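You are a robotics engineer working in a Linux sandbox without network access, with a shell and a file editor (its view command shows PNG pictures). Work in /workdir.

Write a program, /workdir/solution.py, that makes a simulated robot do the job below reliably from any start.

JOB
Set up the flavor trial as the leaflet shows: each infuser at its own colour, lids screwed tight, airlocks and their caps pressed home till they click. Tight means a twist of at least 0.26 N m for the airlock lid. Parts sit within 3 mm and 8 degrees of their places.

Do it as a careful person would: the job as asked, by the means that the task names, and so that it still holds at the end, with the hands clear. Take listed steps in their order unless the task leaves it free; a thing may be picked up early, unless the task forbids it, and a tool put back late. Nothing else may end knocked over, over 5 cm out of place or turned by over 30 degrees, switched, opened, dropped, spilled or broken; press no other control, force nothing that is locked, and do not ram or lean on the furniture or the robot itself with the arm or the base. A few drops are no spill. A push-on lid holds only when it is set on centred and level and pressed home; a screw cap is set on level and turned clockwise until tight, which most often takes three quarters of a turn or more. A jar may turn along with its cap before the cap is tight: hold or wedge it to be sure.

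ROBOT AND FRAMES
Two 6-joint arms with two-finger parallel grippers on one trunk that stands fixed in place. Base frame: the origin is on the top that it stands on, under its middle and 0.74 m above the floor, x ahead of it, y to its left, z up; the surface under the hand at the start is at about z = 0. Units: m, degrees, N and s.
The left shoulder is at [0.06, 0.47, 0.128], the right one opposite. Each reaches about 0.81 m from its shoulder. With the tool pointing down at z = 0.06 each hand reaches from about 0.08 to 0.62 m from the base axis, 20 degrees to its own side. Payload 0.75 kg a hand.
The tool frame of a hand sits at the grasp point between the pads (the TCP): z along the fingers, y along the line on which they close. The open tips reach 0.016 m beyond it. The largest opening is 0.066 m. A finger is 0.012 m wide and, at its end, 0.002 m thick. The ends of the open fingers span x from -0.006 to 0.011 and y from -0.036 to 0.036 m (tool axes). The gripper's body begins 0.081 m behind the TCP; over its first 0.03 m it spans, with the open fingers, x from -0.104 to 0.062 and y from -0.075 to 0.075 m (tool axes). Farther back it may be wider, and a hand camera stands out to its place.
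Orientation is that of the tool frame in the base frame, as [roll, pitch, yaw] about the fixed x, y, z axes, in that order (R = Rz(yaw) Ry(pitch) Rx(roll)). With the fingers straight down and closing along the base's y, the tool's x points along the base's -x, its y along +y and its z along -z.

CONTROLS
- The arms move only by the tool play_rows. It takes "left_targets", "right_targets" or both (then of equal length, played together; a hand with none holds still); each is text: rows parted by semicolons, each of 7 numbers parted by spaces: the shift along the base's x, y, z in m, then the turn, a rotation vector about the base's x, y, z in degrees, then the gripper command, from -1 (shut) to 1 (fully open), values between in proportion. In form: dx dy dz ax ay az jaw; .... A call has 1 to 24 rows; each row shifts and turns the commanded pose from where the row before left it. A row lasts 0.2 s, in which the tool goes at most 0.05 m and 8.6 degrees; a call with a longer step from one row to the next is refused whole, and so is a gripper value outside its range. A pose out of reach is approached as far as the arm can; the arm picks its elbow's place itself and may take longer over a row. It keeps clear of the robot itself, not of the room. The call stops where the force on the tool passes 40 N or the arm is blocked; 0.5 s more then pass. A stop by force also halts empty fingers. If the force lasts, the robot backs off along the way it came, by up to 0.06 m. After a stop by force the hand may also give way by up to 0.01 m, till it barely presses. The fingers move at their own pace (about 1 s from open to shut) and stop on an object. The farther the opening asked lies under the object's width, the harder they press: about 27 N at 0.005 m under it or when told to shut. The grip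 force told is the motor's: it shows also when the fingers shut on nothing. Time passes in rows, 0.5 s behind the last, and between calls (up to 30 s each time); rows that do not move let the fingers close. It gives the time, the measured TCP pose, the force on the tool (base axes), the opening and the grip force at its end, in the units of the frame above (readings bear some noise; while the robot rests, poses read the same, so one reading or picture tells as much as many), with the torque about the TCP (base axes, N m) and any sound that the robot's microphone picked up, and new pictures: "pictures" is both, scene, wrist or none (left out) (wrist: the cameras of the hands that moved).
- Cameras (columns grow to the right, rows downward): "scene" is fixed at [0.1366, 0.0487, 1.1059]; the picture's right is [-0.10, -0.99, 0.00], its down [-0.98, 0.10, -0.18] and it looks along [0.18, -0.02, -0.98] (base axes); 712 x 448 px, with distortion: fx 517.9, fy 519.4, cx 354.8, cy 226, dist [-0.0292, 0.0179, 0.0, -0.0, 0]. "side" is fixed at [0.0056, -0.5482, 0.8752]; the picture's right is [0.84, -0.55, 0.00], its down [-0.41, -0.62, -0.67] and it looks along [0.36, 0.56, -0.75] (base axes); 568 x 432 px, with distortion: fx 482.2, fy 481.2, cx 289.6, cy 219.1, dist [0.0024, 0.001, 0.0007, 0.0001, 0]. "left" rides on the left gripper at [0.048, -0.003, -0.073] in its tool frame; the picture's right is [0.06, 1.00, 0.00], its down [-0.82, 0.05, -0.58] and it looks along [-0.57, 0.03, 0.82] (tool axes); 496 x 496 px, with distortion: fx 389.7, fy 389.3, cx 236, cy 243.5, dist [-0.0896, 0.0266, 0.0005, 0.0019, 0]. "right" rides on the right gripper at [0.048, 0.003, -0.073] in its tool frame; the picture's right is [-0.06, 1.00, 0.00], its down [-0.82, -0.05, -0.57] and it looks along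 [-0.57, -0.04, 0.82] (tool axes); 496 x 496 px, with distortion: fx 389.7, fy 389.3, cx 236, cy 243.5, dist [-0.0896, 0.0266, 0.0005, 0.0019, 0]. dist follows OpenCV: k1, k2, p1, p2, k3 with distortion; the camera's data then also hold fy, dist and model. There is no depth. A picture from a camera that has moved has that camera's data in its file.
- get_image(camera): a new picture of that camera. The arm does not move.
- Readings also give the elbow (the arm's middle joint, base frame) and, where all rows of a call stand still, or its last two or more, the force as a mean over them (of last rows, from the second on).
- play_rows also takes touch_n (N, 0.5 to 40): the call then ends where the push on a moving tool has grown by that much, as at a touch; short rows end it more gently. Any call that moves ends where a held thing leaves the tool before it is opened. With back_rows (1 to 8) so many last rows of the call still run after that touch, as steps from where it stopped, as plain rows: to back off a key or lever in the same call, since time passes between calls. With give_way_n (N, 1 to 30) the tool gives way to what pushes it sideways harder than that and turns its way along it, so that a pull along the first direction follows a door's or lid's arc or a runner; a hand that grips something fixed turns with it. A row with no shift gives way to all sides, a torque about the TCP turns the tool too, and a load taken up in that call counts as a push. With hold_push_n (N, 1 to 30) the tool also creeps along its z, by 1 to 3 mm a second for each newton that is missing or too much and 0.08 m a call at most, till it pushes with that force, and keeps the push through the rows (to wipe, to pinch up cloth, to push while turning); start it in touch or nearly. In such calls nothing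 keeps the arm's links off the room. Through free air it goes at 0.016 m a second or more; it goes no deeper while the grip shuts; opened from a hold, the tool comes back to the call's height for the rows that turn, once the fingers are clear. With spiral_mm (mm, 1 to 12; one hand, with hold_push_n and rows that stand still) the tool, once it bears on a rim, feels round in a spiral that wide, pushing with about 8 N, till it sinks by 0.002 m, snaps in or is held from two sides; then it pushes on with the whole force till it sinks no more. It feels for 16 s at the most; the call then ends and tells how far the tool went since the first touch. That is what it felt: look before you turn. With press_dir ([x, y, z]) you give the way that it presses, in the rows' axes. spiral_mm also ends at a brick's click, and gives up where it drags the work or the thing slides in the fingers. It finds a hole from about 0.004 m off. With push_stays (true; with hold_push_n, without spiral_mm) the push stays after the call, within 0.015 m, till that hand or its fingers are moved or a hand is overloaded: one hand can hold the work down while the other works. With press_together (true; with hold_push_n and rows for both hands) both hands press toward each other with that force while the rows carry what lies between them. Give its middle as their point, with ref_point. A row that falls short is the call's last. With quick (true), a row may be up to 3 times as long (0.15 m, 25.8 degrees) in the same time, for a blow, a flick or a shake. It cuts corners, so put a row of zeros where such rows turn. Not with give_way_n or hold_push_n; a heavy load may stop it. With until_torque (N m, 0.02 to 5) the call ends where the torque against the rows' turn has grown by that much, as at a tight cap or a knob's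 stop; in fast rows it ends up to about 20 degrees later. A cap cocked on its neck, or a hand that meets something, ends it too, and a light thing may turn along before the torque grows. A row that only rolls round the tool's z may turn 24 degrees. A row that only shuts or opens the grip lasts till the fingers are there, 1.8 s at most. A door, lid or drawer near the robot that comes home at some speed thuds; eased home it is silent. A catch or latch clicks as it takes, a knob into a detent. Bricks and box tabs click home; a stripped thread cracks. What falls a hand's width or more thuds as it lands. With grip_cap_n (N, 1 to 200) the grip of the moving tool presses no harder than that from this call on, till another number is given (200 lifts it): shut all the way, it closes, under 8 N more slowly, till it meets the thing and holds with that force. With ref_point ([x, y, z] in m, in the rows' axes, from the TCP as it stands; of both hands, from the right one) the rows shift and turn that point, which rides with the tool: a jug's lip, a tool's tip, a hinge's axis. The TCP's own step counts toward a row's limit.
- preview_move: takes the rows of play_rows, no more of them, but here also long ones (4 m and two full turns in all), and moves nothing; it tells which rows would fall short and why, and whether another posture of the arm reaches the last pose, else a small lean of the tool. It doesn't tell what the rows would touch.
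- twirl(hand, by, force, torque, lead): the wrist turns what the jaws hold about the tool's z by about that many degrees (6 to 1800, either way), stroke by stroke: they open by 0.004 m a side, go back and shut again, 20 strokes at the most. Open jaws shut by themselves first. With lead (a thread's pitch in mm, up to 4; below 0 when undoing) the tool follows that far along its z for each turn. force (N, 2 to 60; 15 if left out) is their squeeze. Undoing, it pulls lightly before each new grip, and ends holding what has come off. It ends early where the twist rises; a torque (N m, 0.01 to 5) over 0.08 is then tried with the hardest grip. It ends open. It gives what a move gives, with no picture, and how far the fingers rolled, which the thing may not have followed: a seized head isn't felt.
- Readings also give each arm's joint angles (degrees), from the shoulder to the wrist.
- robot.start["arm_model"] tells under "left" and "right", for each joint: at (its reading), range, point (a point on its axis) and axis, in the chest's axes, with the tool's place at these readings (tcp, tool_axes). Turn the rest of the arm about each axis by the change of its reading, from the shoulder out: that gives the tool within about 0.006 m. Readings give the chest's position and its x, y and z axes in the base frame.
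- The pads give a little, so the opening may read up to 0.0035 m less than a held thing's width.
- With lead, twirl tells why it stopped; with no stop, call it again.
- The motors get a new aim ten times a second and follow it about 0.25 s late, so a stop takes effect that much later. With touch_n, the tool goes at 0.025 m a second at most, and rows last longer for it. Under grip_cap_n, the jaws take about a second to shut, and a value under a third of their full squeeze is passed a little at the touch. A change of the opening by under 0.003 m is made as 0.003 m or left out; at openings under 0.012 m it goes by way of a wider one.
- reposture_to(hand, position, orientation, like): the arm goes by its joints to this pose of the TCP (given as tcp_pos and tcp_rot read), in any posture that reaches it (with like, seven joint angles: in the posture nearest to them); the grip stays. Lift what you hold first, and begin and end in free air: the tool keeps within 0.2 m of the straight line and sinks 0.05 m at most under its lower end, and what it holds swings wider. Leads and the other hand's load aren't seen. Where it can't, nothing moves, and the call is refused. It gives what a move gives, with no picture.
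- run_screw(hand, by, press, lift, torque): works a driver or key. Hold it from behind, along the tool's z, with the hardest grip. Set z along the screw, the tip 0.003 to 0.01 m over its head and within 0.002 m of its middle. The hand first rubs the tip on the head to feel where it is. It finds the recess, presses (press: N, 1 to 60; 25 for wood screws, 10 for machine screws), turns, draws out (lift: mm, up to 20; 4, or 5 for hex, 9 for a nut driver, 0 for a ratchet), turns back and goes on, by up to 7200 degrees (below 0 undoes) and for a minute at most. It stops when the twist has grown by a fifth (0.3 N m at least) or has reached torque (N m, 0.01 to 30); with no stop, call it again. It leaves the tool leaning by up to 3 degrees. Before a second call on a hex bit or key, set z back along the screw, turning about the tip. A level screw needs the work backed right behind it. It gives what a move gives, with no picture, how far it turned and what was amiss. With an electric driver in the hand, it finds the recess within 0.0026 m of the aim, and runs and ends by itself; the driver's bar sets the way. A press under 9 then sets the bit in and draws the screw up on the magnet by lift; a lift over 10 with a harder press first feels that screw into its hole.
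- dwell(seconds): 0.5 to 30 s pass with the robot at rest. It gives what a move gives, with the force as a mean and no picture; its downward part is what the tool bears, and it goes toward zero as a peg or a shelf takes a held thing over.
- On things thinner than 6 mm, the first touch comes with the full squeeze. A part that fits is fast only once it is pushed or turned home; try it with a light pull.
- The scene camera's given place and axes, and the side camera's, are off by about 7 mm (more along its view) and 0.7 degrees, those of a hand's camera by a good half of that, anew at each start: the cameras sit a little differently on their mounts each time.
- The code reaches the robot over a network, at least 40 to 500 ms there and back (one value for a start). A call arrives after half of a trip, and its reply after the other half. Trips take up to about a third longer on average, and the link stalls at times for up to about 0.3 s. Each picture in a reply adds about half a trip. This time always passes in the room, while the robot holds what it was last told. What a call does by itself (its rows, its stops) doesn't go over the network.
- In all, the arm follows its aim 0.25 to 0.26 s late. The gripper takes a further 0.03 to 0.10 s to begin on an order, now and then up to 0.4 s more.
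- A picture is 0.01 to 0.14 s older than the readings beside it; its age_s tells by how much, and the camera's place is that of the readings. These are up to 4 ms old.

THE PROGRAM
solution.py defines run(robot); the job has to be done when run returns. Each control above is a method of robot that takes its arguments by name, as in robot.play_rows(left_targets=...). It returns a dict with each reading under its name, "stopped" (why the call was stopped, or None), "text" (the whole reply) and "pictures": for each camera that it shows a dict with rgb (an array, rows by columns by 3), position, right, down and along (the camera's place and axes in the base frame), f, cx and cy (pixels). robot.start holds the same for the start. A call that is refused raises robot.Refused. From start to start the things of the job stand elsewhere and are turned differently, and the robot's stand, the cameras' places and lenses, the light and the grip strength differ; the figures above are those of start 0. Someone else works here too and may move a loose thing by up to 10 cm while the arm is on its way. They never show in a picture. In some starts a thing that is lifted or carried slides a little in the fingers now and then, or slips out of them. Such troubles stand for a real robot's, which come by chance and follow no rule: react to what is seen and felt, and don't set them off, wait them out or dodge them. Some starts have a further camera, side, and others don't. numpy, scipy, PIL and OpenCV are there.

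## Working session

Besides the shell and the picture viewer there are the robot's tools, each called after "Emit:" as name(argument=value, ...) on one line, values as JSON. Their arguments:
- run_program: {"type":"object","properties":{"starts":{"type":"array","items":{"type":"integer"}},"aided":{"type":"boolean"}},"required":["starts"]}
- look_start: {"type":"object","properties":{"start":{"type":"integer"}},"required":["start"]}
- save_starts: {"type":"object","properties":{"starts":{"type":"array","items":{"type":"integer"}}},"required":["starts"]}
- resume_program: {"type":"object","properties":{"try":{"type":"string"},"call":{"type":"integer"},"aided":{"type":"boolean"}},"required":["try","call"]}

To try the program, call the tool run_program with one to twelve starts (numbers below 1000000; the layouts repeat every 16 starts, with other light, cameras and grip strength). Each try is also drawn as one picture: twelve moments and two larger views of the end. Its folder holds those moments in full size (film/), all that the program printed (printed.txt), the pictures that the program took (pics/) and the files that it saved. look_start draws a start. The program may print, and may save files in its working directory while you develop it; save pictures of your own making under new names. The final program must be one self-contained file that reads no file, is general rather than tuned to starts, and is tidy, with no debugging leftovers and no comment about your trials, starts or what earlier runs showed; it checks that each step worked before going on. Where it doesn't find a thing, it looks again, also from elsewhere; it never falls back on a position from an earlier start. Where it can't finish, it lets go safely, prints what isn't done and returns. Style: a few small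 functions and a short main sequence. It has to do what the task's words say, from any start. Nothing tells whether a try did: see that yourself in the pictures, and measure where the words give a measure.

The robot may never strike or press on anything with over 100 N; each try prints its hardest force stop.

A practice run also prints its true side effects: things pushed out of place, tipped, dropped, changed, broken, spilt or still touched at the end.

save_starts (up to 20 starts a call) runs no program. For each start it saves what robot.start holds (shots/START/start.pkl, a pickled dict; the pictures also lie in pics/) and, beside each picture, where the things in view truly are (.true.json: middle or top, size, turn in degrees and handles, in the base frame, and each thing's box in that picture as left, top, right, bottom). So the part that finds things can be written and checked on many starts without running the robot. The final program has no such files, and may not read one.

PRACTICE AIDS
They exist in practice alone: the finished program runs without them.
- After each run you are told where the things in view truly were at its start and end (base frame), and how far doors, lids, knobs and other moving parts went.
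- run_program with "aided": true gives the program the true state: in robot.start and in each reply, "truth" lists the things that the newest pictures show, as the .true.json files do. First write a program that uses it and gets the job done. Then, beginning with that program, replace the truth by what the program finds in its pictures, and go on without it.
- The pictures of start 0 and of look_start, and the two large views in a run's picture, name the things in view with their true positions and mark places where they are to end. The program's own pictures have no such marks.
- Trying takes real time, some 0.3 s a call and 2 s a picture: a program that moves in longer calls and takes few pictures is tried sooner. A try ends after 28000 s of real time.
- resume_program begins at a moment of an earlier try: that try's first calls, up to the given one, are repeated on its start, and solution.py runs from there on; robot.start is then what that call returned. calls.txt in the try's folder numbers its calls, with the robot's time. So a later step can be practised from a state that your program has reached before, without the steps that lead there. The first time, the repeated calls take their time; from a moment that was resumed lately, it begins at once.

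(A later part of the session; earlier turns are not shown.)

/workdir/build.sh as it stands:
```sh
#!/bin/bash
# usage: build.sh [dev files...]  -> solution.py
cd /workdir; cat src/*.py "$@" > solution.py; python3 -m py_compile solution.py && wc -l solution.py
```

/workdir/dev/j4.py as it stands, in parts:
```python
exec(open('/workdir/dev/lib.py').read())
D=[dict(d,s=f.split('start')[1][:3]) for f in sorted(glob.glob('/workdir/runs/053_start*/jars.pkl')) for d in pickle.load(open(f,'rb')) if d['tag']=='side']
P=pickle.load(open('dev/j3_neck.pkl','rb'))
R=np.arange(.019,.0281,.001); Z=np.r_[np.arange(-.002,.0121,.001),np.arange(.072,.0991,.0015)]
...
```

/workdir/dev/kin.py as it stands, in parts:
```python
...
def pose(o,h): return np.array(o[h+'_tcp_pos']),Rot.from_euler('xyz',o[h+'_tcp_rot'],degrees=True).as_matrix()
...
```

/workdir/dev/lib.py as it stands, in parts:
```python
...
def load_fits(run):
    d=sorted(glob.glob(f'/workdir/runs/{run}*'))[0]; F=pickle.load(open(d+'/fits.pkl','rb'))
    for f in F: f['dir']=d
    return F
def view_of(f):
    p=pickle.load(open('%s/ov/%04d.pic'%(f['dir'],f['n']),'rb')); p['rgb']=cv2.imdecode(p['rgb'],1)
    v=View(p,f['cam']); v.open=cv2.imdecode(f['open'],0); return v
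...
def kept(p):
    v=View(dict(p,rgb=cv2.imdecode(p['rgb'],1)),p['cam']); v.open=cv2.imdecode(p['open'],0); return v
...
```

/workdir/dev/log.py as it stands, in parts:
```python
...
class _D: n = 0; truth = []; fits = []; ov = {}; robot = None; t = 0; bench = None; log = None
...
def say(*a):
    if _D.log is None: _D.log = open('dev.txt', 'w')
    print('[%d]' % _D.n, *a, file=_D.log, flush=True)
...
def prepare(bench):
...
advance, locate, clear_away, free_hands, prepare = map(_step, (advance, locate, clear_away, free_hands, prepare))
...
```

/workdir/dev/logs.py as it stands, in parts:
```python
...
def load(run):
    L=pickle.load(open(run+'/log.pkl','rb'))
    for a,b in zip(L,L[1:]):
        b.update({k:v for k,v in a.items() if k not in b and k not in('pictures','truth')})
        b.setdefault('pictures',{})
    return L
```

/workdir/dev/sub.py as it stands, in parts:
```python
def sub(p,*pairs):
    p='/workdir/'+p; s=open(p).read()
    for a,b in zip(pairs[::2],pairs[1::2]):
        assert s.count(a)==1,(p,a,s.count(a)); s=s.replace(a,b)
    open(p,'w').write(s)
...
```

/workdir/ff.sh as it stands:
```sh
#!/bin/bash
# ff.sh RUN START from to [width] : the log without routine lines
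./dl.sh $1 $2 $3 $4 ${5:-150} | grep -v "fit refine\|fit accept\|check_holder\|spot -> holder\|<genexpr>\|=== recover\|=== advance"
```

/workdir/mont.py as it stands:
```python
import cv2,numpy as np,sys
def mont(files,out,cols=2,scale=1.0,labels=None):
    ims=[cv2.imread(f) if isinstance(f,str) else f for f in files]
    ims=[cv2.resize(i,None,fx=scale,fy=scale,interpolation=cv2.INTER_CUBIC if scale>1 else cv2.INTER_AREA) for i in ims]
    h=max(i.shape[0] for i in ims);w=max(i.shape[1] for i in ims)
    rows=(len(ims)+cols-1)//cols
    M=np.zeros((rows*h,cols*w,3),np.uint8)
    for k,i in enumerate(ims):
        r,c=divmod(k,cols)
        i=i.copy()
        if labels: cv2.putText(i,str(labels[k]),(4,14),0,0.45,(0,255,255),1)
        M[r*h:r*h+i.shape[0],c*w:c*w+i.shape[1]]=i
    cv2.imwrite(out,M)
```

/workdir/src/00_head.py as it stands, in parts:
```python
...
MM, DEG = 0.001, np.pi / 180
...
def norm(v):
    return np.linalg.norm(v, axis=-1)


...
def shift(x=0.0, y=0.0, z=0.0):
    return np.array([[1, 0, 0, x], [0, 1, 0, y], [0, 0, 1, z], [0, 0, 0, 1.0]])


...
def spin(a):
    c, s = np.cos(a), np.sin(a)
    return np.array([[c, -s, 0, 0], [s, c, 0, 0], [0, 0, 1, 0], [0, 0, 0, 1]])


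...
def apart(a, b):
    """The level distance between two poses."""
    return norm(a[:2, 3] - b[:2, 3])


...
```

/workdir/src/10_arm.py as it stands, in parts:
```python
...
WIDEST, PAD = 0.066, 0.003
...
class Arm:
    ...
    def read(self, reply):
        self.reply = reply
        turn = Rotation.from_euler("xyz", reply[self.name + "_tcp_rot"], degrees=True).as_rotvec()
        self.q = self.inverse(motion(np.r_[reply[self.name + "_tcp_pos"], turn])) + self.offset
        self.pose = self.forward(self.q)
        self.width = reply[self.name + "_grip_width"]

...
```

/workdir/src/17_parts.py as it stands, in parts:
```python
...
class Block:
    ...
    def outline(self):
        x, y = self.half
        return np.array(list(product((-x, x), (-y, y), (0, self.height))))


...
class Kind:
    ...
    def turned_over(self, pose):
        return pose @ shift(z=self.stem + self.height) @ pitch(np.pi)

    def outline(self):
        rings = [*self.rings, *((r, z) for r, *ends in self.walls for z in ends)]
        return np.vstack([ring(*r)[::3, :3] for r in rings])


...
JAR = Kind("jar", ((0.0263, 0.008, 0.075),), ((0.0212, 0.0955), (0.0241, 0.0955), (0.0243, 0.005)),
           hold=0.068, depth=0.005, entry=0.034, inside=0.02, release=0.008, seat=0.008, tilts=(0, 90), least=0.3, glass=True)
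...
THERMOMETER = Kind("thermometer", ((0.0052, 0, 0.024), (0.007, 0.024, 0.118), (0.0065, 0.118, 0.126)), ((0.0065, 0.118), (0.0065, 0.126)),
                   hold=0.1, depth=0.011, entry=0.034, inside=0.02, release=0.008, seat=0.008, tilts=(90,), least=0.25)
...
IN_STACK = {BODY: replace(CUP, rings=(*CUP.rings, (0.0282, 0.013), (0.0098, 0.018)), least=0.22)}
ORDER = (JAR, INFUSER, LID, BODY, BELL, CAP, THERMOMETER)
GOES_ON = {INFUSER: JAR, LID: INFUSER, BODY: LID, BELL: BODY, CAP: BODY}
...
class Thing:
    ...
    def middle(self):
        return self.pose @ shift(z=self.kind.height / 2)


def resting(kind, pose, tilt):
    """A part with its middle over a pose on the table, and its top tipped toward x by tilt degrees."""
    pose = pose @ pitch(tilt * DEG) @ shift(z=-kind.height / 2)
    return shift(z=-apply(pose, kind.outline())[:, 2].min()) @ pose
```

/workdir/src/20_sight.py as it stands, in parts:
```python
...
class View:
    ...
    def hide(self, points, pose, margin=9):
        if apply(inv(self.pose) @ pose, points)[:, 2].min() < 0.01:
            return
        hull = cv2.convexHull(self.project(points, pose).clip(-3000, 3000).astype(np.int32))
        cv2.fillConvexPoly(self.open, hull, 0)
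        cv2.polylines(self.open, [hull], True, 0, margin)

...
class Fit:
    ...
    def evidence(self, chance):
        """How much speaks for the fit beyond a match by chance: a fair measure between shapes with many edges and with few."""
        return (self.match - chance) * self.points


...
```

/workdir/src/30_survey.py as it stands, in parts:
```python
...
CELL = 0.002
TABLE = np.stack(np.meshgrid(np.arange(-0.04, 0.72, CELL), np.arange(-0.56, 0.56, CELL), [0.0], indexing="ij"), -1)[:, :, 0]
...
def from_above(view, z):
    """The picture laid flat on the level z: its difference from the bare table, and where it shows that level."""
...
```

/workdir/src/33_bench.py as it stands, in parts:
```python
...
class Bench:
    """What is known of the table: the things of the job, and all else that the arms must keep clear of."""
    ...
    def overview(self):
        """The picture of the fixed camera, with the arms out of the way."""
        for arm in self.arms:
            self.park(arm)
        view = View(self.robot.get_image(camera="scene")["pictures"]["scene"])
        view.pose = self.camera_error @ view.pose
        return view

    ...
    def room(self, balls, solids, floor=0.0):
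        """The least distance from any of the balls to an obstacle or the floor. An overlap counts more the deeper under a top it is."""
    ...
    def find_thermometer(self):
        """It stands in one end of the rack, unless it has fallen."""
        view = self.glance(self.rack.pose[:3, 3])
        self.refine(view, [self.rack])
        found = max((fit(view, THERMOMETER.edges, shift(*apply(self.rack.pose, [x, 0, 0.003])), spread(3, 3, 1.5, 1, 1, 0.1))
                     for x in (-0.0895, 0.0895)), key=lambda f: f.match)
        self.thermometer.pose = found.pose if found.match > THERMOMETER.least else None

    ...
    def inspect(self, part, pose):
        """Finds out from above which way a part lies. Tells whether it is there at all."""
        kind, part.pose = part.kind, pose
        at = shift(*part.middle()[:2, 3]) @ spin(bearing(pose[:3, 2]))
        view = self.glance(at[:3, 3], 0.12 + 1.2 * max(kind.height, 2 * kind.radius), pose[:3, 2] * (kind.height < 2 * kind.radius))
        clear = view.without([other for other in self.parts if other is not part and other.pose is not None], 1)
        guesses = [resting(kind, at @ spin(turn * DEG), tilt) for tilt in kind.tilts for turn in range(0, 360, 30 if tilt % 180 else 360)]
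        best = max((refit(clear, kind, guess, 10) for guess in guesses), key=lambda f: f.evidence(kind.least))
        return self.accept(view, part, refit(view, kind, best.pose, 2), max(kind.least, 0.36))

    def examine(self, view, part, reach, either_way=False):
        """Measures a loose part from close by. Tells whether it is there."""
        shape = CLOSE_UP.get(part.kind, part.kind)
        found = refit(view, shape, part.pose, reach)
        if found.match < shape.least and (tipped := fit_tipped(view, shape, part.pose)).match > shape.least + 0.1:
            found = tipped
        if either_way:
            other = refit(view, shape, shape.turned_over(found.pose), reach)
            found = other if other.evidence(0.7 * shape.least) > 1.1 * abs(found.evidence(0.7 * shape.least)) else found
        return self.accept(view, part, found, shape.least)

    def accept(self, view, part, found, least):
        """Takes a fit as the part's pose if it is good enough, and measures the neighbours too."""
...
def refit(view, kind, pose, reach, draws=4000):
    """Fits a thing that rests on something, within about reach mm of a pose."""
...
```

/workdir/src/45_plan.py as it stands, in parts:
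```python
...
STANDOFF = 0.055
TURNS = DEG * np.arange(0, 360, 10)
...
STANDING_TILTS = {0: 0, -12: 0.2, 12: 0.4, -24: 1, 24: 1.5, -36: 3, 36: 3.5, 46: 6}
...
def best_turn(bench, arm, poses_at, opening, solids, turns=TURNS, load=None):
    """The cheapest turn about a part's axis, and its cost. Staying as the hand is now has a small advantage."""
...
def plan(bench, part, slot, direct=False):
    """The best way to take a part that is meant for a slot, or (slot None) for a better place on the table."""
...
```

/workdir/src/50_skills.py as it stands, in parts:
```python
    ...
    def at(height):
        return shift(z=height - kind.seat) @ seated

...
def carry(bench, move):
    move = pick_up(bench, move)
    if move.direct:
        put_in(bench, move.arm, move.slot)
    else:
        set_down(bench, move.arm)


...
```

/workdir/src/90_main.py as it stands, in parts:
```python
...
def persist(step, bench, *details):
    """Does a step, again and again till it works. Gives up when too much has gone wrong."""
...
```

```bash
cd /workdir && cat > dev/j5.py <<'E'
exec(open('/workdir/dev/lib.py').read())
D=[dict(d,s=f.split('start')[1][:3]) for f in sorted(glob.glob('/workdir/runs/053_start*/jars.pkl')) for d in pickle.load(open(f,'rb'))]
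W=((0.0264,0.002,0.075),(0.0244,0.08,0.095))
MODELS={'old':JAR,
 'A':replace(JAR,walls=W,rings=((0.0235,0),(0.0262,0.005),(0.0237,0.0955))),
 'B':replace(JAR,walls=W,rings=((0.0235,0),(0.0237,0.0955))),
 'C':replace(JAR,walls=(*W,(0.0222,.015,.07)),rings=((0.0235,0),(0.0262,0.005),(0.0237,0.0955))),
 'D':replace(JAR,walls=W,rings=((0.0235,0),(0.0262,0.005),(0.0241,0.0955),(0.0212,0.0955))),
}
tag=sys.argv[1]; D=[d for d in D if d['tag']==tag]
P=[p for p,m in pickle.load(open('dev/j3_neck.pkl','rb'))] if tag=='side' else [d['pose'] for d in D]
out={k:[] for k in MODELS}
for d,p in zip(D,P):
    v=kept(d['pic'])
    for k,K in MODELS.items():
        a,b=(refit(v,K,q,4,1500) for q in (p,JAR.turned_over(p))); out[k].append((a.match,b.match))
np.set_printoptions(precision=2)
for k,o in out.items():
    o=np.array(o); print(tag,k,'match',np.percentile(o[:,0],[0,5,25,50]),'margin',np.percentile(o[:,0]-o[:,1],[0,5,25,50]),'wrong',(o[:,0]<o[:,1]).sum(),'of',len(o))
    if tag!='side': print('    ',' '.join('%s%d/%d'%('!' if d.get('wrong') else '',100*a,100*b) for d,(a,b) in zip(D,o)))
E
(timeout 550 python3 dev/j5.py side & (for t in far near seat; do timeout 200 python3 dev/j5.py $t; done); wait)
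```

```text
far old match [0.32 0.34 0.39 0.46] margin [-0.09 -0.08 -0.04  0.02] wrong 13 of 26
     53/38 !32/42 !38/46 !41/44 !50/46 51/40 !40/45 !40/44 !37/39 !38/43 58/45 !37/41 !44/46 58/44 !39/42 !59/52 57/44 51/38 58/42 !31/39 50/39 !36/40 61/47 !43/44 !48/43 54/39
far A match [0.38 0.39 0.41 0.44] margin [-0.09 -0.04 -0.02  0.02] wrong 9 of 26
     40/44 !38/34 !45/37 !41/40 !41/51 49/43 !46/42 !49/41 !49/35 !41/38 43/45 !41/39 !48/43 47/48 !43/42 !49/53 46/45 38/41 42/42 !42/33 39/40 !46/32 46/49 !47/46 !44/41 40/44
far B match [0.41 0.43 0.45 0.49] margin [-0.06 -0.04 -0.02 -0.01] wrong 16 of 26
     52/50 !45/41 !47/47 !45/46 !53/50 57/49 !48/50 !45/48 !47/40 !43/45 55/54 !44/45 !49/49 57/58 !46/49 !60/55 49/55 44/45 54/43 !40/44 46/49 !43/44 52/52 !50/50 !50/50 49/47
far C match [0.37 0.38 0.4  0.43] margin [-0.06 -0.05 -0.02  0.01] wrong 10 of 26
     38/43 !37/34 !43/37 !42/39 !43/48 49/44 !45/41 !48/41 !49/37 !41/38 41/44 !40/42 !47/44 45/45 !43/42 !47/53 42/43 36/40 39/42 !39/33 38/37 !43/31 45/43 !45/45 !45/42 39/42
far D match [0.33 0.35 0.39 0.42] margin [-0.04 -0.03 -0.01  0.03] wrong 9 of 26
     42/36 !33/36 !38/38 !35/38 !41/46 47/37 !38/40 !41/37 !42/32 !39/37 47/37 !36/38 !41/42 50/37 !37/37 !49/51 50/42 41/35 47/38 !34/32 41/34 !39/33 54/42 !42/40 !43/40 43/35
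near old match [0.32 0.34 0.38 0.44] margin [-0.09 -0.09 -0.03  0.03] wrong 10 of 25
     50/38 !33/41 !37/46 !37/39 49/46 50/41 !39/42 39/41 !39/36 !36/45 58/40 !36/37 !43/41 56/41 !37/37 !59/51 58/45 52/39 55/37 !32/41 52/37 !34/38 59/40 39/44 51/39
near A match [0.37 0.37 0.4  0.43] margin [-0.09 -0.06 -0.02  0.02] wrong 11 of 25
     37/42 !36/34 !45/38 !48/36 44/53 48/46 !49/39 40/38 !47/34 !42/40 42/44 !51/35 !52/42 43/46 !50/37 !49/54 43/43 37/43 40/42 !40/33 37/42 !40/37 44/46 42/40 38/42
near B match [0.38 0.39 0.44 0.46] margin [-0.09 -0.06 -0.03 -0.02] wrong 14 of 25
     50/49 !45/42 !44/49 !48/44 53/53 55/50 !45/45 44/46 !48/43 !43/49 55/52 !39/41 !45/49 53/56 !42/45 !59/55 56/53 38/47 48/52 !39/45 49/47 !40/42 51/45 43/46 46/47
near C match [0.36 0.38 0.39 0.43] margin [-0.07 -0.04 -0.02  0.03] wrong 10 of 25
     38/41 !38/35 !43/37 !46/35 44/52 49/44 !50/40 51/40 !47/35 !42/39 40/40 !50/36 !50/43 41/44 !48/37 !48/50 41/41 35/36 38/40 !39/33 37/40 !38/38 41/43 44/39 37/41
near D match [0.32 0.33 0.39 0.42] margin [-0.04 -0.04  0.    0.06] wrong 6 of 25
     41/35 !32/35 !39/39 !39/33 42/46 46/37 !42/37 43/36 !43/31 !36/40 45/35 !37/33 !45/38 46/36 !38/33 !49/49 45/38 41/34 43/36 !31/34 40/33 !32/36 51/39 37/38 42/35
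seat old match [0.32 0.32 0.39 0.51] margin [-0.15 -0.13 -0.01  0.05] wrong 6 of 19
     54/43 !33/42 !41/40 51/46 !44/39 !32/47 58/48 !39/40 !38/37 55/43 !40/41 55/45 54/41 51/36 !32/44 50/36 !37/43 60/44 50/36
seat A match [0.33 0.35 0.41 0.42] margin [-0.07 -0.05 -0.02  0.02] wrong 7 of 19
     43/41 !40/36 !48/37 41/46 !52/35 !43/37 44/43 !45/35 !47/34 42/44 !47/33 40/46 40/40 42/38 !41/40 34/38 !37/38 45/42 32/37
seat B match [0.42 0.42 0.44 0.48] margin [-0.02 -0.02  0.    0.01] wrong 4 of 19
     52/49 !41/40 !49/49 51/46 !47/47 !45/44 54/55 !43/46 !43/45 52/50 !46/45 52/51 52/51 52/51 !43/44 45/42 !41/41 60/57 43/42
seat C match [0.31 0.33 0.4  0.41] margin [-0.07 -0.05 -0.01  0.02] wrong 6 of 19
     41/40 !39/35 !45/36 40/44 !49/35 !41/37 43/42 !44/35 !45/34 41/43 !46/32 38/45 39/39 40/38 !40/39 33/33 !37/38 45/43 31/34
seat D match [0.31 0.33 0.38 0.41] margin [-0.04 -0.03  0.04  0.06] wrong 3 of 19
     44/36 !32/33 !41/35 44/38 !43/33 !34/34 47/35 !39/32 !41/31 45/39 !40/32 44/40 40/37 42/37 !33/37 38/31 !31/33 48/39 38/28
side old match [0.27 0.29 0.33 0.36] margin [-0.17 -0.15 -0.06 -0.04] wrong 66 of 96
side A match [0.23 0.32 0.37 0.4 ] margin [0.03 0.04 0.08 0.1 ] wrong 0 of 96
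side B match [0.32 0.36 0.39 0.44] margin [-0.01  0.    0.03  0.04] wrong 5 of 96
side C match [0.26 0.33 0.37 0.41] margin [0.03 0.04 0.07 0.09] wrong 0 of 96
side D match [0.27 0.3  0.35 0.37] margin [-0.06 -0.01  0.03  0.06] wrong 10 of 96
```

```bash
cd /workdir && cat > dev/j6.py <<'E'
exec(open('/workdir/dev/lib.py').read())
D=[dict(d,s=f.split('start')[1][:3]) for f in sorted(glob.glob('/workdir/runs/053_start*/jars.pkl')) for d in pickle.load(open(f,'rb')) if d['tag']=='side']
W=((0.0264,0.002,0.075),(0.0244,0.08,0.095))
MODELS={'old':JAR,
 'A':replace(JAR,walls=W,rings=((0.0235,0),(0.0262,0.005),(0.0237,0.0955))),
 'C':replace(JAR,walls=(*W,(0.0222,.015,.07)),rings=((0.0235,0),(0.0262,0.005),(0.0237,0.0955))),
}
P=[p for p,m in pickle.load(open('dev/j3_neck.pkl','rb'))]
out={k:[] for k in MODELS}; rng=np.random.default_rng(0); half=int(sys.argv[1])
for d,p in list(zip(D,P))[half::4]:
    v=kept(d['pic']); v.hide(JAR.outline(),p,5); tint,seen=from_above(v,0)
    free=cv2.distanceTransform(np.uint8(seen&(norm(tint)<.12)),cv2.DIST_L2,5)*CELL
    free*=norm(TABLE-v.pose[:3,3]-.25*v.pose[:3,2])<.2
    if free.max()<.04: continue
    c=TABLE.reshape(-1,3)[free.argmax()]; at=shift(*c[:2])
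    guesses=[resting(JAR,at@spin(turn*DEG),90) for turn in range(0,360,30)]
    for k,K in MODELS.items():
        best=max((refit(v,K,g,10) for g in guesses),key=lambda f:f.evidence(K.least)); f=refit(v,K,best.pose,2); out[k].append(f.match*(f.seen>.4))
for k,o in out.items(): print(k,len(o),np.sort(np.array(o)*100).round().astype(int).tolist())
E
(timeout 550 python3 dev/j6.py 0 & timeout 550 python3 dev/j6.py 2; wait)
```

```text
old 24 [2, 6, 6, 7, 8, 8, 8, 10, 14, 15, 19, 21, 21, 22, 22, 23, 24, 25, 27, 29, 30, 31, 31, 31]
A 24 [2, 3, 7, 7, 7, 8, 8, 8, 11, 12, 13, 13, 15, 15, 15, 16, 16, 16, 17, 17, 17, 18, 18, 26]
C 24 [2, 3, 5, 6, 7, 8, 8, 9, 9, 11, 11, 11, 12, 12, 12, 14, 14, 14, 14, 15, 15, 16, 16, 23]
old 24 [6, 8, 8, 9, 9, 13, 13, 13, 14, 14, 14, 15, 16, 19, 19, 20, 20, 21, 21, 22, 23, 26, 27, 50]
A 24 [6, 7, 8, 8, 8, 9, 11, 13, 14, 14, 14, 15, 16, 16, 17, 17, 18, 19, 20, 21, 21, 24, 26, 32]
C 24 [6, 7, 8, 9, 9, 10, 10, 13, 14, 15, 16, 16, 16, 16, 17, 17, 17, 19, 19, 22, 22, 24, 24, 29]
```

```bash
cd /workdir && cp -r src old/src_053 && python3 - <<'E'
exec(open('/workdir/dev/sub.py').read())
sub('src/17_parts.py','''ORDER = (JAR,''','''# By kind and tilt, where the search from above needs its own edges or a higher bar. Only its neck tells a fallen jar's ends apart.
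FROM_ABOVE = {(JAR, 0): replace(JAR, least=0.36), (THERMOMETER, 90): replace(THERMOMETER, least=0.36),
              (JAR, 90): replace(JAR, walls=((0.0264, 0.002, 0.075), (0.0222, 0.015, 0.07), (0.0244, 0.08, 0.095)),
                                 rings=((0.0235, 0), (0.0262, 0.005), (0.0237, 0.0955)))}
ORDER = (JAR,''')
sub('src/33_bench.py','''        guesses = [resting(kind, at @ spin(turn * DEG), tilt) for tilt in kind.tilts for turn in range(0, 360, 30 if tilt % 180 else 360)]
        best = max((refit(clear, kind, guess, 10) for guess in guesses), key=lambda f: f.evidence(kind.least))
        return self.accept(view, part, refit(view, kind, best.pose, 2), max(kind.least, 0.36))
''','''        guesses = [(FROM_ABOVE.get((kind, tilt), kind), resting(kind, at @ spin(turn * DEG), tilt))
                   for tilt in kind.tilts for turn in range(0, 360, 30 if tilt % 180 else 360)]
        shape, best = max(((shape, refit(clear, shape, guess, 10)) for shape, guess in guesses), key=lambda f: f[1].evidence(kind.least))
        return self.accept(view, part, refit(view, shape, best.pose, 2), shape.least)
''','''        if either_way:
''','''        if either_way and not shape.glass:
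''')
E
cat dev/log.py; for s in 181 183 188; do echo == $s; ./ff.sh 053 $s | grep -B6 FAILED | cut -c1-200; done
```

```text
# ======================= dev layer (never in the final program)
import pickle as _pk, os as _os, time as _time, traceback as _tb, json as _json, sys as _sys
np.set_printoptions(suppress=True, precision=1, linewidth=220)
class _D: n = 0; truth = []; fits = []; ov = {}; robot = None; t = 0; bench = None; log = None
_CFG = _json.load(open('/workdir/dev/cfg.json'))
def say(*a):
    if _D.log is None: _D.log = open('dev.txt', 'w')
    print('[%d]' % _D.n, *a, file=_D.log, flush=True)
class Recorder:
    def __init__(s, robot): s._r = robot; s.start = robot.start; s.Refused = robot.Refused
    def __getattr__(s, name):
        f = getattr(s._r, name)
        def g(**kw):
            o = f(**kw); _D.n += 1; _D.t = o.get('t', _D.t)
            if o.get('truth'): _D.truth = o['truth']
            for p in (o.get('pictures') or {}).values(): p['n'] = _D.n
            h = [l for l in o['text'].splitlines() if l.startswith('heard')]
            if h: say('   HEARD', h)
            u = [l for l in o['text'].splitlines() if not re.match(r'(t|.*joints allow.*|left_.*|right_.*|chest.*|heard.*|stopped.*|truth.*):', l)]
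            if u and name == 'play_rows' and not o.get('stopped') and u != getattr(_D, 'u', None): say('   TEXT', str(u)[:250]); _D.u = u
            if o.get('stopped'): say('   STOPPED', o['stopped'][:150])
            if _D.bench is not None and name != 'get_image':
                nm = 'left' if 'left_targets' in kw or kw.get('hand') == 'left' else 'right'; P = np.array(o[nm + '_tcp_pos']); fr = _sys._getframe(1); ch = []
                while fr and len(ch) < 4: ch.append(fr.f_code.co_name); fr = fr.f_back; ch = [c for c in ch if c not in ('play', '_play2', 'go', '_go2', 'g')]
                T = sorted((t for t in _D.truth if norm(np.array(t['centre'][:2]) - P[:2]) < .05), key=lambda t: -t['centre'][2])[:3]
                if not hasattr(_D, 'cl'): _D.cl = open('calls.log', 'w')
                print(_D.n, nm[0], '<'.join(ch[:2]), (P * 1000).round(1), 'F', np.array(o[nm + '_ft_force']), 'w %.1f' % (o[nm + '_grip_width'] * 1000), *['%s%s/%s/%.0f' % (t['name'].split()[-1][:3], [round(v * 1000) for v in t['centre']], t['tilt'], t['yaw']) for t in T], file=_D.cl, flush=True)
            return o
        return g
def _true(name, at):
    T = [t for t in _D.truth if name.split()[-1] in t['name'] and ('holder' in name) == ('holder' in t['name'])]
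    return min(T, key=lambda t: norm(np.array(t['centre']) - at), default=None)
_fit = fit
def fit(view, edges_for, pose, sigma, pivot=np.zeros(3), draws=4000):
    f = _fit(view, edges_for, pose, sigma, pivot, draws); kind = getattr(edges_for, '__self__', None); n = view.picture.get('n', 0); who = _sys._getframe(1).f_code.co_name
    if who in ('refit', 'see_in_stack', '<genexpr>', 'fit_tipped', 'within'): who = _sys._getframe(2).f_code.co_name
    if n not in _D.ov: _D.ov = {n: view.rgb[..., ::-1].copy()}; _os.makedirs('ov', exist_ok=True); _pk.dump(dict(view.picture, rgb=cv2.imencode('.png', view.rgb)[1]), open('ov/%04d.pic' % n, 'wb'))
    uv, _, seen = view.lay(edges_for((inv(f.pose) @ view.pose)[:3, 3]), f.pose); im = _D.ov[n]
    for p, s in zip(uv, seen):
        if abs(p).max() < 5000: cv2.circle(im, (int(round(p[0])), int(round(p[1]))), 1, ((0, 255, 0) if f.match > getattr(kind, 'least', .3) else (0, 0, 255)) if s else (128, 128, 128), -1)
    cv2.imwrite('ov/%04d.jpg' % n, im[::-1, ::-1] if im.shape[0] == im.shape[1] else im)
    txt = ''; t = None
    if kind is not None:
        c = apply(f.pose, [0, 0, kind.height / 2]); t = _true(kind.name, c)
        txt = 'moved %s' % ((c - apply(pose, [0, 0, kind.height / 2])) * 1000) + (' tilt %.1f' % (np.arccos(min(f.pose[2, 2], 1)) / DEG))
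        if t and norm(c - t['centre']) < .05: txt += ' | err %s tilt %s' % ((c - t['centre']) * 1000, t['tilt'])
    _D.fits.append(dict(n=n, who=who, kind=getattr(kind, 'name', None), cam=view.pose, open=cv2.imencode('.png', view.open)[1], prior=pose, sigma=sigma, pivot=pivot, pose=f.pose, match=f.match, truth=t))
    if who != '<genexpr>' or f.match > .45: say('  fit', who, getattr(kind, 'name', 'fingers').split()[-1], '%.2f/%.2f' % (f.match, f.seen), txt)
    return f
def _wrap(name, before=None, after=None):
    f = globals()[name]
    def g(*a, **k):
        if before: say(name, before(*a, **k))
        r = f(*a, **k)
        if after: say(name, '->', after(r, *a, **k))
        return r
    globals()[name] = g
    for k in FASTENINGS:
        if FASTENINGS[k] is f: FASTENINGS[k] = g
def _mv(m):
    if m.arm is None: return 'none'
    g = untwisted(inv(m.part.pose) @ m.take)
    return '%s %s slot %s tilt %.0f head %.0f open %.0f cost %.1f turn %s at %s' % (m.part.kind.name, m.arm.name, m.slot, np.arctan2(g[0, 2], -g[2, 2]) / DEG, bearing(-m.take[:3, 0]) / DEG, m.opening * 1000, m.cost, m.direct, m.part.middle()[:3, 3] * 1000)
def _T(at):
    L = _true('lid', at); J = _true('jar', at - [0, 0, .05]); H = _true('holder', at)
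    if not (L and J and H): return ''
    return '| lid %s/%s rel %.0f jar %.0f holder %s %.0f' % ([round(v * 1000) for v in L['centre']], L['tilt'], (L['yaw'] - J['yaw']) % 360, J['yaw'], [round(v * 1000) for v in H['centre'][:2]], H['yaw'])
def _st(a): r = a.reply; return 'F %s Mz %.2f w %.1f g %.0f' % (np.array(r[a.name + '_ft_force']), r[a.name + '_moment'][2], a.width * 1000, r[a.name + '_gripper_force'])
_wrap('pick_up', lambda b, m: _mv(m), lambda r, b, m: _mv(r) + ' ' + _st(r.arm) + ' grasp off %s' % ((inv(r.arm.grasp) @ shift(z=r.part.kind.hold))[:3, 3] * 1000))
_wrap('reach_in', None, lambda r, a, p: '%s %s' % ((inv(p) @ a.pose)[:3, 3] * 1000, _st(a)))
_wrap('lower', None, lambda r, a, s, k: '%s %s' % (r, ' '.join(_D.trace[-12:])))
_wrap('twist', None, lambda r, a, c, an, l=np.zeros(3): '%.2f lean %.1f q6 %.0f off %s z %.1f %s %s' % (r, norm(l) / DEG, a.sign * a.q[5] / DEG, (a.pose - c)[:2, 3] * 1000, a.pose[2, 3] * 1000, _st(a), _T(c[:3, 3])))
for _n in ('screw_down', 'press_home'): _wrap(_n, lambda b, p: '%s slot %s' % (p.kind.name, p.slot))
_wrap('spot', None, lambda r, v, t, *a: '%s %.2f %s%s' % (t.kind.name, r[0], r[1][:2, 3] * 1000, ' fallen' if a and a[0] else ''))
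_wrap('set_down', lambda b, a: a.held.kind.name)
_play = Arm.play; _D.trace = []
def _play2(s, path, **kw):
    r = _play(s, path, **kw); who = _sys._getframe(1).f_code.co_name; up = 2 + (_sys._getframe(2).f_code.co_name == '_go2'); who2 = _sys._getframe(up).f_code.co_name if who == 'go' else who
    e = (s.pose - s.forward(path[-1]))[:3, 3] * 1000
    if r == 'fell short': say('   FELL SHORT', who2, e)
    if who2 == 'line_up': _D.trace = []
    if who2 == 'settle' and _sys._getframe(up + 2).f_code.co_name == 'lower': _D.trace.append('s(%.1f,%.1f,%.1f)' % tuple(e))
    if who2 == 'lower':
        _D.trace.append('%.0f(%.1f,%.1f,%.1f|%.0f)' % (_sys._getframe(up).f_locals['height'] * 1000, *e, s.reply[s.name + '_ft_force'][2]))
    if who2 == 'press_home': L = _sys._getframe(up if who == 'go' else 1).f_locals; say('   press', L.get('force'), (s.pose - L['pose'] @ L['grasp'])[:3, 3] * 1000, _st(s))
    return r
Arm.play = _play2
def _dump(bench):
    rs = bench.robot; bench.robot = None
    for a in bench.arms: a.robot = None
    keep = [a.reply for a in bench.arms]
    for a in bench.arms: a.reply = {k: v for k, v in a.reply.items() if k != 'pictures'}
    st = dict(arms=[dict(vars(a)) for a in bench.arms], bench={k: v for k, v in vars(bench).items() if k not in ('arms', 'parts', 'holder', 'rack', 'thermometer', 'tried')},
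              things=[{k: v for k, v in vars(t).items() if k != 'kind'} for t in [bench.holder, bench.rack, *bench.parts]])
    st['bench']['clutter'] = bench.clutter.astype(np.float16)
    st['bench']['bare'] = (dict(bench.bare.picture, rgb=cv2.imencode('.png', bench.bare.rgb)[1]), bench.bare.pose, cv2.imencode('.png', bench.bare.open)[1])
    _os.makedirs('st', exist_ok=True); _pk.dump(st, open('st/%d.pkl' % _D.n, 'wb'))
    bench.robot = rs
    for a, r in zip(bench.arms, keep): a.robot = rs; a.reply = r
def _step(f):
    def g(bench, *a):
        if f.__name__ == 'advance':
            _dump(bench); say('=== advance', a[0].name, 't %.0f' % _D.t)
            if a[0].name == _CFG.get('stop_at'): raise KeyboardInterrupt
        elif f.__name__ in ('locate', 'clear_away') and getattr(_D, 'resumed', 0) and _sys._getframe(1).f_code.co_name == 'persist': return
        elif f.__name__ == 'free_hands': say('=== recover')
        try: f(bench, *a)
        except (Mishap, bench.robot.Refused) as m:
            if _sys._getframe(1).f_code.co_name == 'persist':
                say('!!! MISHAP', m); _D.mishaps = getattr(_D, 'mishaps', 0) + 1
                if _D.mishaps >= _CFG.get('mishaps', 3): raise KeyboardInterrupt
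            raise
    return g
_prepare = prepare
def prepare(bench):
    _D.bench = bench
    if bench.robot.start.get('t', 0) < 1 : return _prepare(bench)
    _D.resumed = 1
    run_dir, _D.n = _CFG['resume']; st = _pk.load(open('/workdir/runs/%s/st/%d.pkl' % (run_dir, _D.n), 'rb'))
    for a, d in zip(bench.arms, st['arms']): vars(a).update(d, robot=bench.robot)
    vars(bench).update(st['bench'], robot=bench.robot); bench.clutter = bench.clutter.astype(np.float32)
    p, c, o = bench.bare; bench.bare = View(dict(p, rgb=cv2.imdecode(p['rgb'], 1)), c); bench.bare.open = cv2.imdecode(o, 0)
    for t, d in zip([bench.holder, bench.rack, *bench.parts], st['things']): vars(t).update(d)
advance, locate, clear_away, free_hands, prepare = map(_step, (advance, locate, clear_away, free_hands, prepare))
_init = Arm.__init__
def _init2(s, robot, name):
    if robot.start.get('t', 0) >= 1 or 'arm_model' not in robot.start:
        class R: start = _pk.load(open('/workdir/shots/0/start.pkl', 'rb'))
        _init(s, R, name); s.robot = robot
    else: _init(s, robot, name)
Arm.__init__ = _init2
_run = run
def run(robot):
    t0 = _time.time()
    try: _run(Recorder(robot))
    except KeyboardInterrupt: pass
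    except Exception: say(_tb.format_exc()); print(_tb.format_exc()[-900:])
    finally:
        _pk.dump(_D.fits, open('fits.pkl', 'wb')); say('END t %.0f real %.0f cpu %.0f mem %.0f' % (_D.t, _time.time() - t0, _time.process_time(), __import__('resource').getrusage(0).ru_maxrss / 1e3))
== 181
== 183
== 188
```

```bash
cd /workdir && for s in 181 183 188 177 182; do echo == $s; grep -B5 FAILED runs/053_start$s/dev.txt | cut -c1-220; done
```

```text
== 181
[63]   fit <genexpr> jar 0.50/1.00 moved [0.8 0.6 3. ] tilt 0.1 | err [-8.2 -0.4 -2.3] tilt 0
[63]   fit inspect jar 0.51/1.00 moved [-0.4  0.4  0.8] tilt 0.2 | err [-8.6 -0.  -1.5] tilt 0
[63] pick_up jar left slot None tilt -36 head -40 open 66 cost 7.8 turn False at [272.4 271.   46.5]
[66]   fit examine jar 0.06/0.88 moved [-3.  15.1 -0.6] tilt 0.1 | err [ 34.4 -24.9  -2. ] tilt 0
[66]   fit examine jar 0.10/0.83 moved [0.1 4.4 2.1] tilt 17.0
[66] FAILED Mishap('the jar is not where it was')
== 183
[141] set_down jar
[145]   fit see_held jar 0.55/0.84 moved [ 2.  -1.1 -0.1] tilt 89.0 | err [ 0.  -4.5  0.3] tilt 90
[163] pick_up jar left slot 1 tilt 110 head -52 open 66 cost 11.2 turn False at [497.2 154.   26.3]
[166]   fit examine jar 0.29/0.63 moved [-0.4  8.1  0. ] tilt 89.7 | err [-5.1 -0.9 -0.7] tilt 90
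[166]   fit examine jar 0.32/0.62 moved [-1.9 10.3 -1.9] tilt 89.1 | err [-6.7  1.3  1.4] tilt 90
[166] FAILED Mishap('the jar is not where it was')
== 188
[129]   fit <genexpr> jar 0.66/1.00 moved [ 2.4 -1.9  4.5] tilt 0.2 | err [ 2.4 -2.9 -0.8] tilt 0
[129]   fit inspect jar 0.66/1.00 moved [-0.1  0.4  0.5] tilt 0.3 | err [ 2.3 -2.5 -0.3] tilt 0
[129] pick_up jar left slot None tilt -36 head -80 open 66 cost 7.8 turn False at [100.3 190.5  47.7]
[132]   fit examine jar 0.06/0.83 moved [-16.7  13.7  -0.5] tilt 0.3
[132]   fit examine jar 0.07/1.00 moved [-4.1  6.2 -0.3] tilt 15.0
[132] FAILED Mishap('the jar is not where it was')
--
[146] reach_in -> [ 0.  -0.3  0.8] F [ 0.8 -1.5  2.8] Mz 0.07 w 65.8 g 0
[147] pick_up -> jar left slot None tilt -36 head -70 open 66 cost 7.0 turn False at [113.4 314.3  46.9] F [ 0.8 -0.4  3.8] Mz 0.02 w 51.8 g 18 grasp off [3.5 0.  3.5]
[147] set_down jar
[150]   fit see_held jar 0.57/0.83 moved [-0.1 -0.1 -1.4] tilt 87.7 | err [ 0.8 -3.2  0.8] tilt 88
[151]    STOPPED stopped in row 1 (left hand): the force on the tool passed its limit at 60 N (the readings are from after the stop); the commanded pose is now the mea
[151] FAILED Mishap('the hand has met something')
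== 177
[68]   fit examine jar 0.34/1.00 moved [-0.1  3.9 -1.6] tilt 179.5 | err [-1.1  3.2 -2. ] tilt 0
[69] reach_in -> [ 1.4 -0.7 -0.6] F [ 3.1 -7.9 -0.9] Mz 0.09 w 66.0 g 0
[70] pick_up -> jar left slot None tilt -36 head -70 open 66 cost 7.0 turn False at [148.  248.3  47.6] F [ 2.5 -7.5 -0.8] Mz 0.02 w 52.0 g 19 grasp off [1.8 0.  5.2]
[70] set_down jar
[71]    STOPPED stopped in row 5 (left hand): the held thing left the tool; the commanded pose is now the measured one
[71] FAILED Slip('a part slipped out of the left hand')
--
[84] reach_in -> [-0.  0.  1.] F [ 5.3 -8.  -2.4] Mz -0.03 w 66.0 g 0
[85] pick_up -> jar left slot None tilt -36 head -90 open 66 cost 7.1 turn False at [283.8 252.9  46.6] F [ 4.2 -7.1 -0.1] Mz -0.08 w 52.0 g 17 grasp off [2.7 0.  3.8]
[85] set_down jar
[89]   fit see_held jar 0.56/0.85 moved [0.7 0.2 0.1] tilt 90.6 | err [-2.7  1.   1.5] tilt 90
[92]    STOPPED stopped in row 3 (left hand): the force on the tool passed its limit at 43 N (the readings are from after the stop); the commanded pose is now the mea
[92] FAILED Mishap('the hand has met something')
--
[143]   fit examine jar 0.46/0.67 moved [-0.5 -0.2  1. ] tilt 91.1 | err [-2.2  1.2  1.8] tilt 90
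[144] reach_in -> [-1.3 -1.8 -0.4] F [-0.1 -1.6  3. ] Mz 0.01 w 66.0 g 0
[145] pick_up -> jar left slot 2 tilt 68 head 173 open 66 cost 9.7 turn True at [238.8 254.2  28.8] F [-0.4  0.9  2.8] Mz 0.04 w 51.2 g 17 grasp off [4.6 0.  3.9]
[149]   fit see_held jar 0.36/0.62 moved [ 2.1  0.1 -2.4] tilt 1.2 | err [-4.1  1.8 -2.1] tilt 178
[149]   fit see_place holder 0.00/0.00 moved [0. 0. 0.] tilt 0.0 | err [-1.6  0.9 -0. ] tilt 0
[149] FAILED Mishap("the jar's place is not seen")
== 182
[205] reach_in -> [-1.1 -0.8  0.5] F [-0.1 -2.3  4.2] Mz -0.03 w 65.9 g 0
[206] pick_up -> jar left slot 1 tilt 68 head -111 open 66 cost 9.6 turn True at [437.  399.6  23.2] F [-3.6  1.   4.4] Mz -0.12 w 50.3 g 18 grasp off [4.2 0.  3.1]
[210]   fit see_held jar 0.21/0.60 moved [ 2.9  1.9 -1.6] tilt 4.4 | err [-15.3  -5.2  -5.7] tilt 130
[210]   fit see_held jar 0.20/0.60 moved [ 4.   2.1 -1.3] tilt 4.3 | err [-14.3  -5.   -5.3] tilt 130
[210]   fit see_place holder 0.00/0.00 moved [0. 0. 0.] tilt 0.0 | err [-3.9 -0.1  0. ] tilt 0
[210] FAILED Mishap("the jar's place is not seen")
```

```bash
cd /workdir && cat > dev/j7.py <<'E'
exec(open('/workdir/dev/lib.py').read())
def insp(v,at):
    kind=JAR
    guesses = [(FROM_ABOVE.get((kind, tilt), kind), resting(kind, at @ spin(turn * DEG), tilt)) for tilt in kind.tilts for turn in range(0, 360, 30 if tilt % 180 else 360)]
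    fs=[(shape, refit(v, shape, guess, 10)) for shape, guess in guesses]
    ev=[f[1].evidence(kind.least) for f in fs]
    shape, best = fs[int(np.argmax(ev))]
    return refit(v, shape, best.pose, 2), shape, ev[0], max(ev[1:])
rng=np.random.default_rng(1); o=[]
if sys.argv[1]=='stand':
    for d in sorted(glob.glob('/workdir/runs/05[23]_start*')):
        try: F=load_fits(d.split('/')[-1])
        except Exception: continue
        for f in F:
            if f['who']=='inspect' and f['kind']=='jar' and f['truth'] and f['truth']['tilt']<5 and f['match']>.36 and len(o)<50:
                r,shape,e0,e1=insp(view_of(f),shift(*f['pose'][:2,3]+rng.uniform(-.008,.008,2))); o.append((r.pose[2,2]>.9,r.match>shape.least,e0,e1))
else:
    D=[d for f in sorted(glob.glob('/workdir/runs/053_start*/jars.pkl')) for d in pickle.load(open(f,'rb')) if d['tag']=='side']
    for d in D:
        r,shape,e0,e1=insp(kept(d['pic']),shift(*np.array(d['truth']['centre'][:2])+rng.uniform(-.012,.012,2))@spin(rng.uniform(0,7))); o.append((r.pose[:3,2]@d['pose'][:3,2]>.9,r.match>shape.least,e1,e0))
o=np.array(o); print(sys.argv[1],len(o),'right',o[:,0].sum(),'accepted',o[:,1].sum(),'wrong+accepted',((1-o[:,0])*o[:,1]).sum(),'margin',np.percentile(o[:,2]-o[:,3],[0,5,25,50]))
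E
(timeout 560 python3 dev/j7.py stand & timeout 560 python3 dev/j7.py lie; wait); cat dev/drop.py
```

```text
stand 35 right 35.0 accepted 35.0 wrong+accepted 0.0 margin [40.  41.5 45.  49. ]
lie 96 right 96.0 accepted 93.0 wrong+accepted 0.0 margin [25.1 30.8 39.1 45.9]
# ---- rehearsal of the recovery: the hand is opened on its way
_go = Arm.go; _D.plan = None; _D.count = {}
def _go2(s, path):
    f = _sys._getframe(1)
    if s.held and f.f_code.co_name == 'travel' and f.f_back.f_code.co_name == 'put_in' and len(path) > 4:
        if _D.plan is None:
            _D.rng = np.random.default_rng(int(s.robot.start['pictures']['scene']['rgb'].sum()))
            ks = _D.rng.choice(7, _CFG.get('drops', 3), replace=False, p=np.array([3, 3, 3, 3, 3, 3, 2]) / 20)
            _D.plan = {(ORDER[k], _D.rng.integers(3) * (k < 6)) for k in ks}; say('DROP PLAN', [(k.name, int(n)) for k, n in _D.plan])
        k = s.held.kind; n = _D.count[k] = _D.count.get(k, -1) + 1
        if (k, n) in _D.plan:
            _go(s, path[:max(2, int(len(path) * _D.rng.uniform(.1, .7)))]); s.grip(WIDEST); s.play([s.aim] * 5)
            say('DROPPED', k.name, s.pose[:3, 3] * 1000); raise Slip('dropped on purpose')
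    return _go(s, path)
Arm.go = _go2
```

```bash
cd /workdir && cat > dev/x8.py <<'E'
# ---- experiment: lay the jars on their sides, forget them, and let the real steps seat them
def _lay(bench, arm, rng):
    solids = bench.solids(); opts = []
    for _ in range(400):
        p = np.array([rng.uniform(.1, .5), rng.uniform(-.1, .42), .02])
        if bench.room((p[None], np.zeros(1)), solids, -1) < .062: continue
        rest = resting(JAR, shift(*p[:2]) @ spin(rng.uniform(0, 6.28)), 90)
        cost, turn = best_turn(bench, arm, lambda t: [rest @ spin(t) @ arm.grasp @ shift(z=-z) for z in (0, STANDOFF)], WIDEST, solids, TURNS[::18])
        if cost < 1.2: return rest @ spin(turn)
        if turn is not None: opts.append((cost, rest @ spin(turn)))
    return min(opts, key=lambda o: o[0])[1]
def _run(robot):
    global plan_stop
    bench = Bench(robot); rng = np.random.default_rng(int(robot.start['pictures']['scene']['rgb'].sum()))
    prepare(bench); bench.find_thermometer(); keep = dict(STANDING_TILTS); stop = plan_stop
    jars = [p for p in bench.parts if p.kind is JAR]
    for part in jars[:2]:
        STANDING_TILTS.clear(); STANDING_TILTS.update({-42: 0, -55: 1}); plan_stop = lambda b, a: _lay(b, a, rng)
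        def lay(bench):
            if part.pose is None: locate(bench, part)
            if part.pose[2, 2] > .9: carry(bench, plan(bench, part, None))
        with suppress(Mishap): persist(lay, bench)
        STANDING_TILTS.clear(); STANDING_TILTS.update(keep); plan_stop = stop
        say('LAID', part.pose is not None and part.middle()[:3, 3] * 1000); part.pose = None; part.stops = 0
        with suppress(Mishap): persist(locate, bench, part)
    with suppress(Mishap):
        while not all(p.done for p in jars): persist(advance, bench, JAR)
    bench.overview()
    print('JARS', [([round(v * 1000) for v in t['centre']], t['tilt']) for t in _D.truth if 'jar' in t['name'] and 'lid' not in t['name']], 'mishaps', getattr(_D, 'mishaps', 0))
E
./build.sh dev/log.py dev/x8.py && cat dev/cfg.json
```

```text
1647 solution.py
{"mishaps":14}
```

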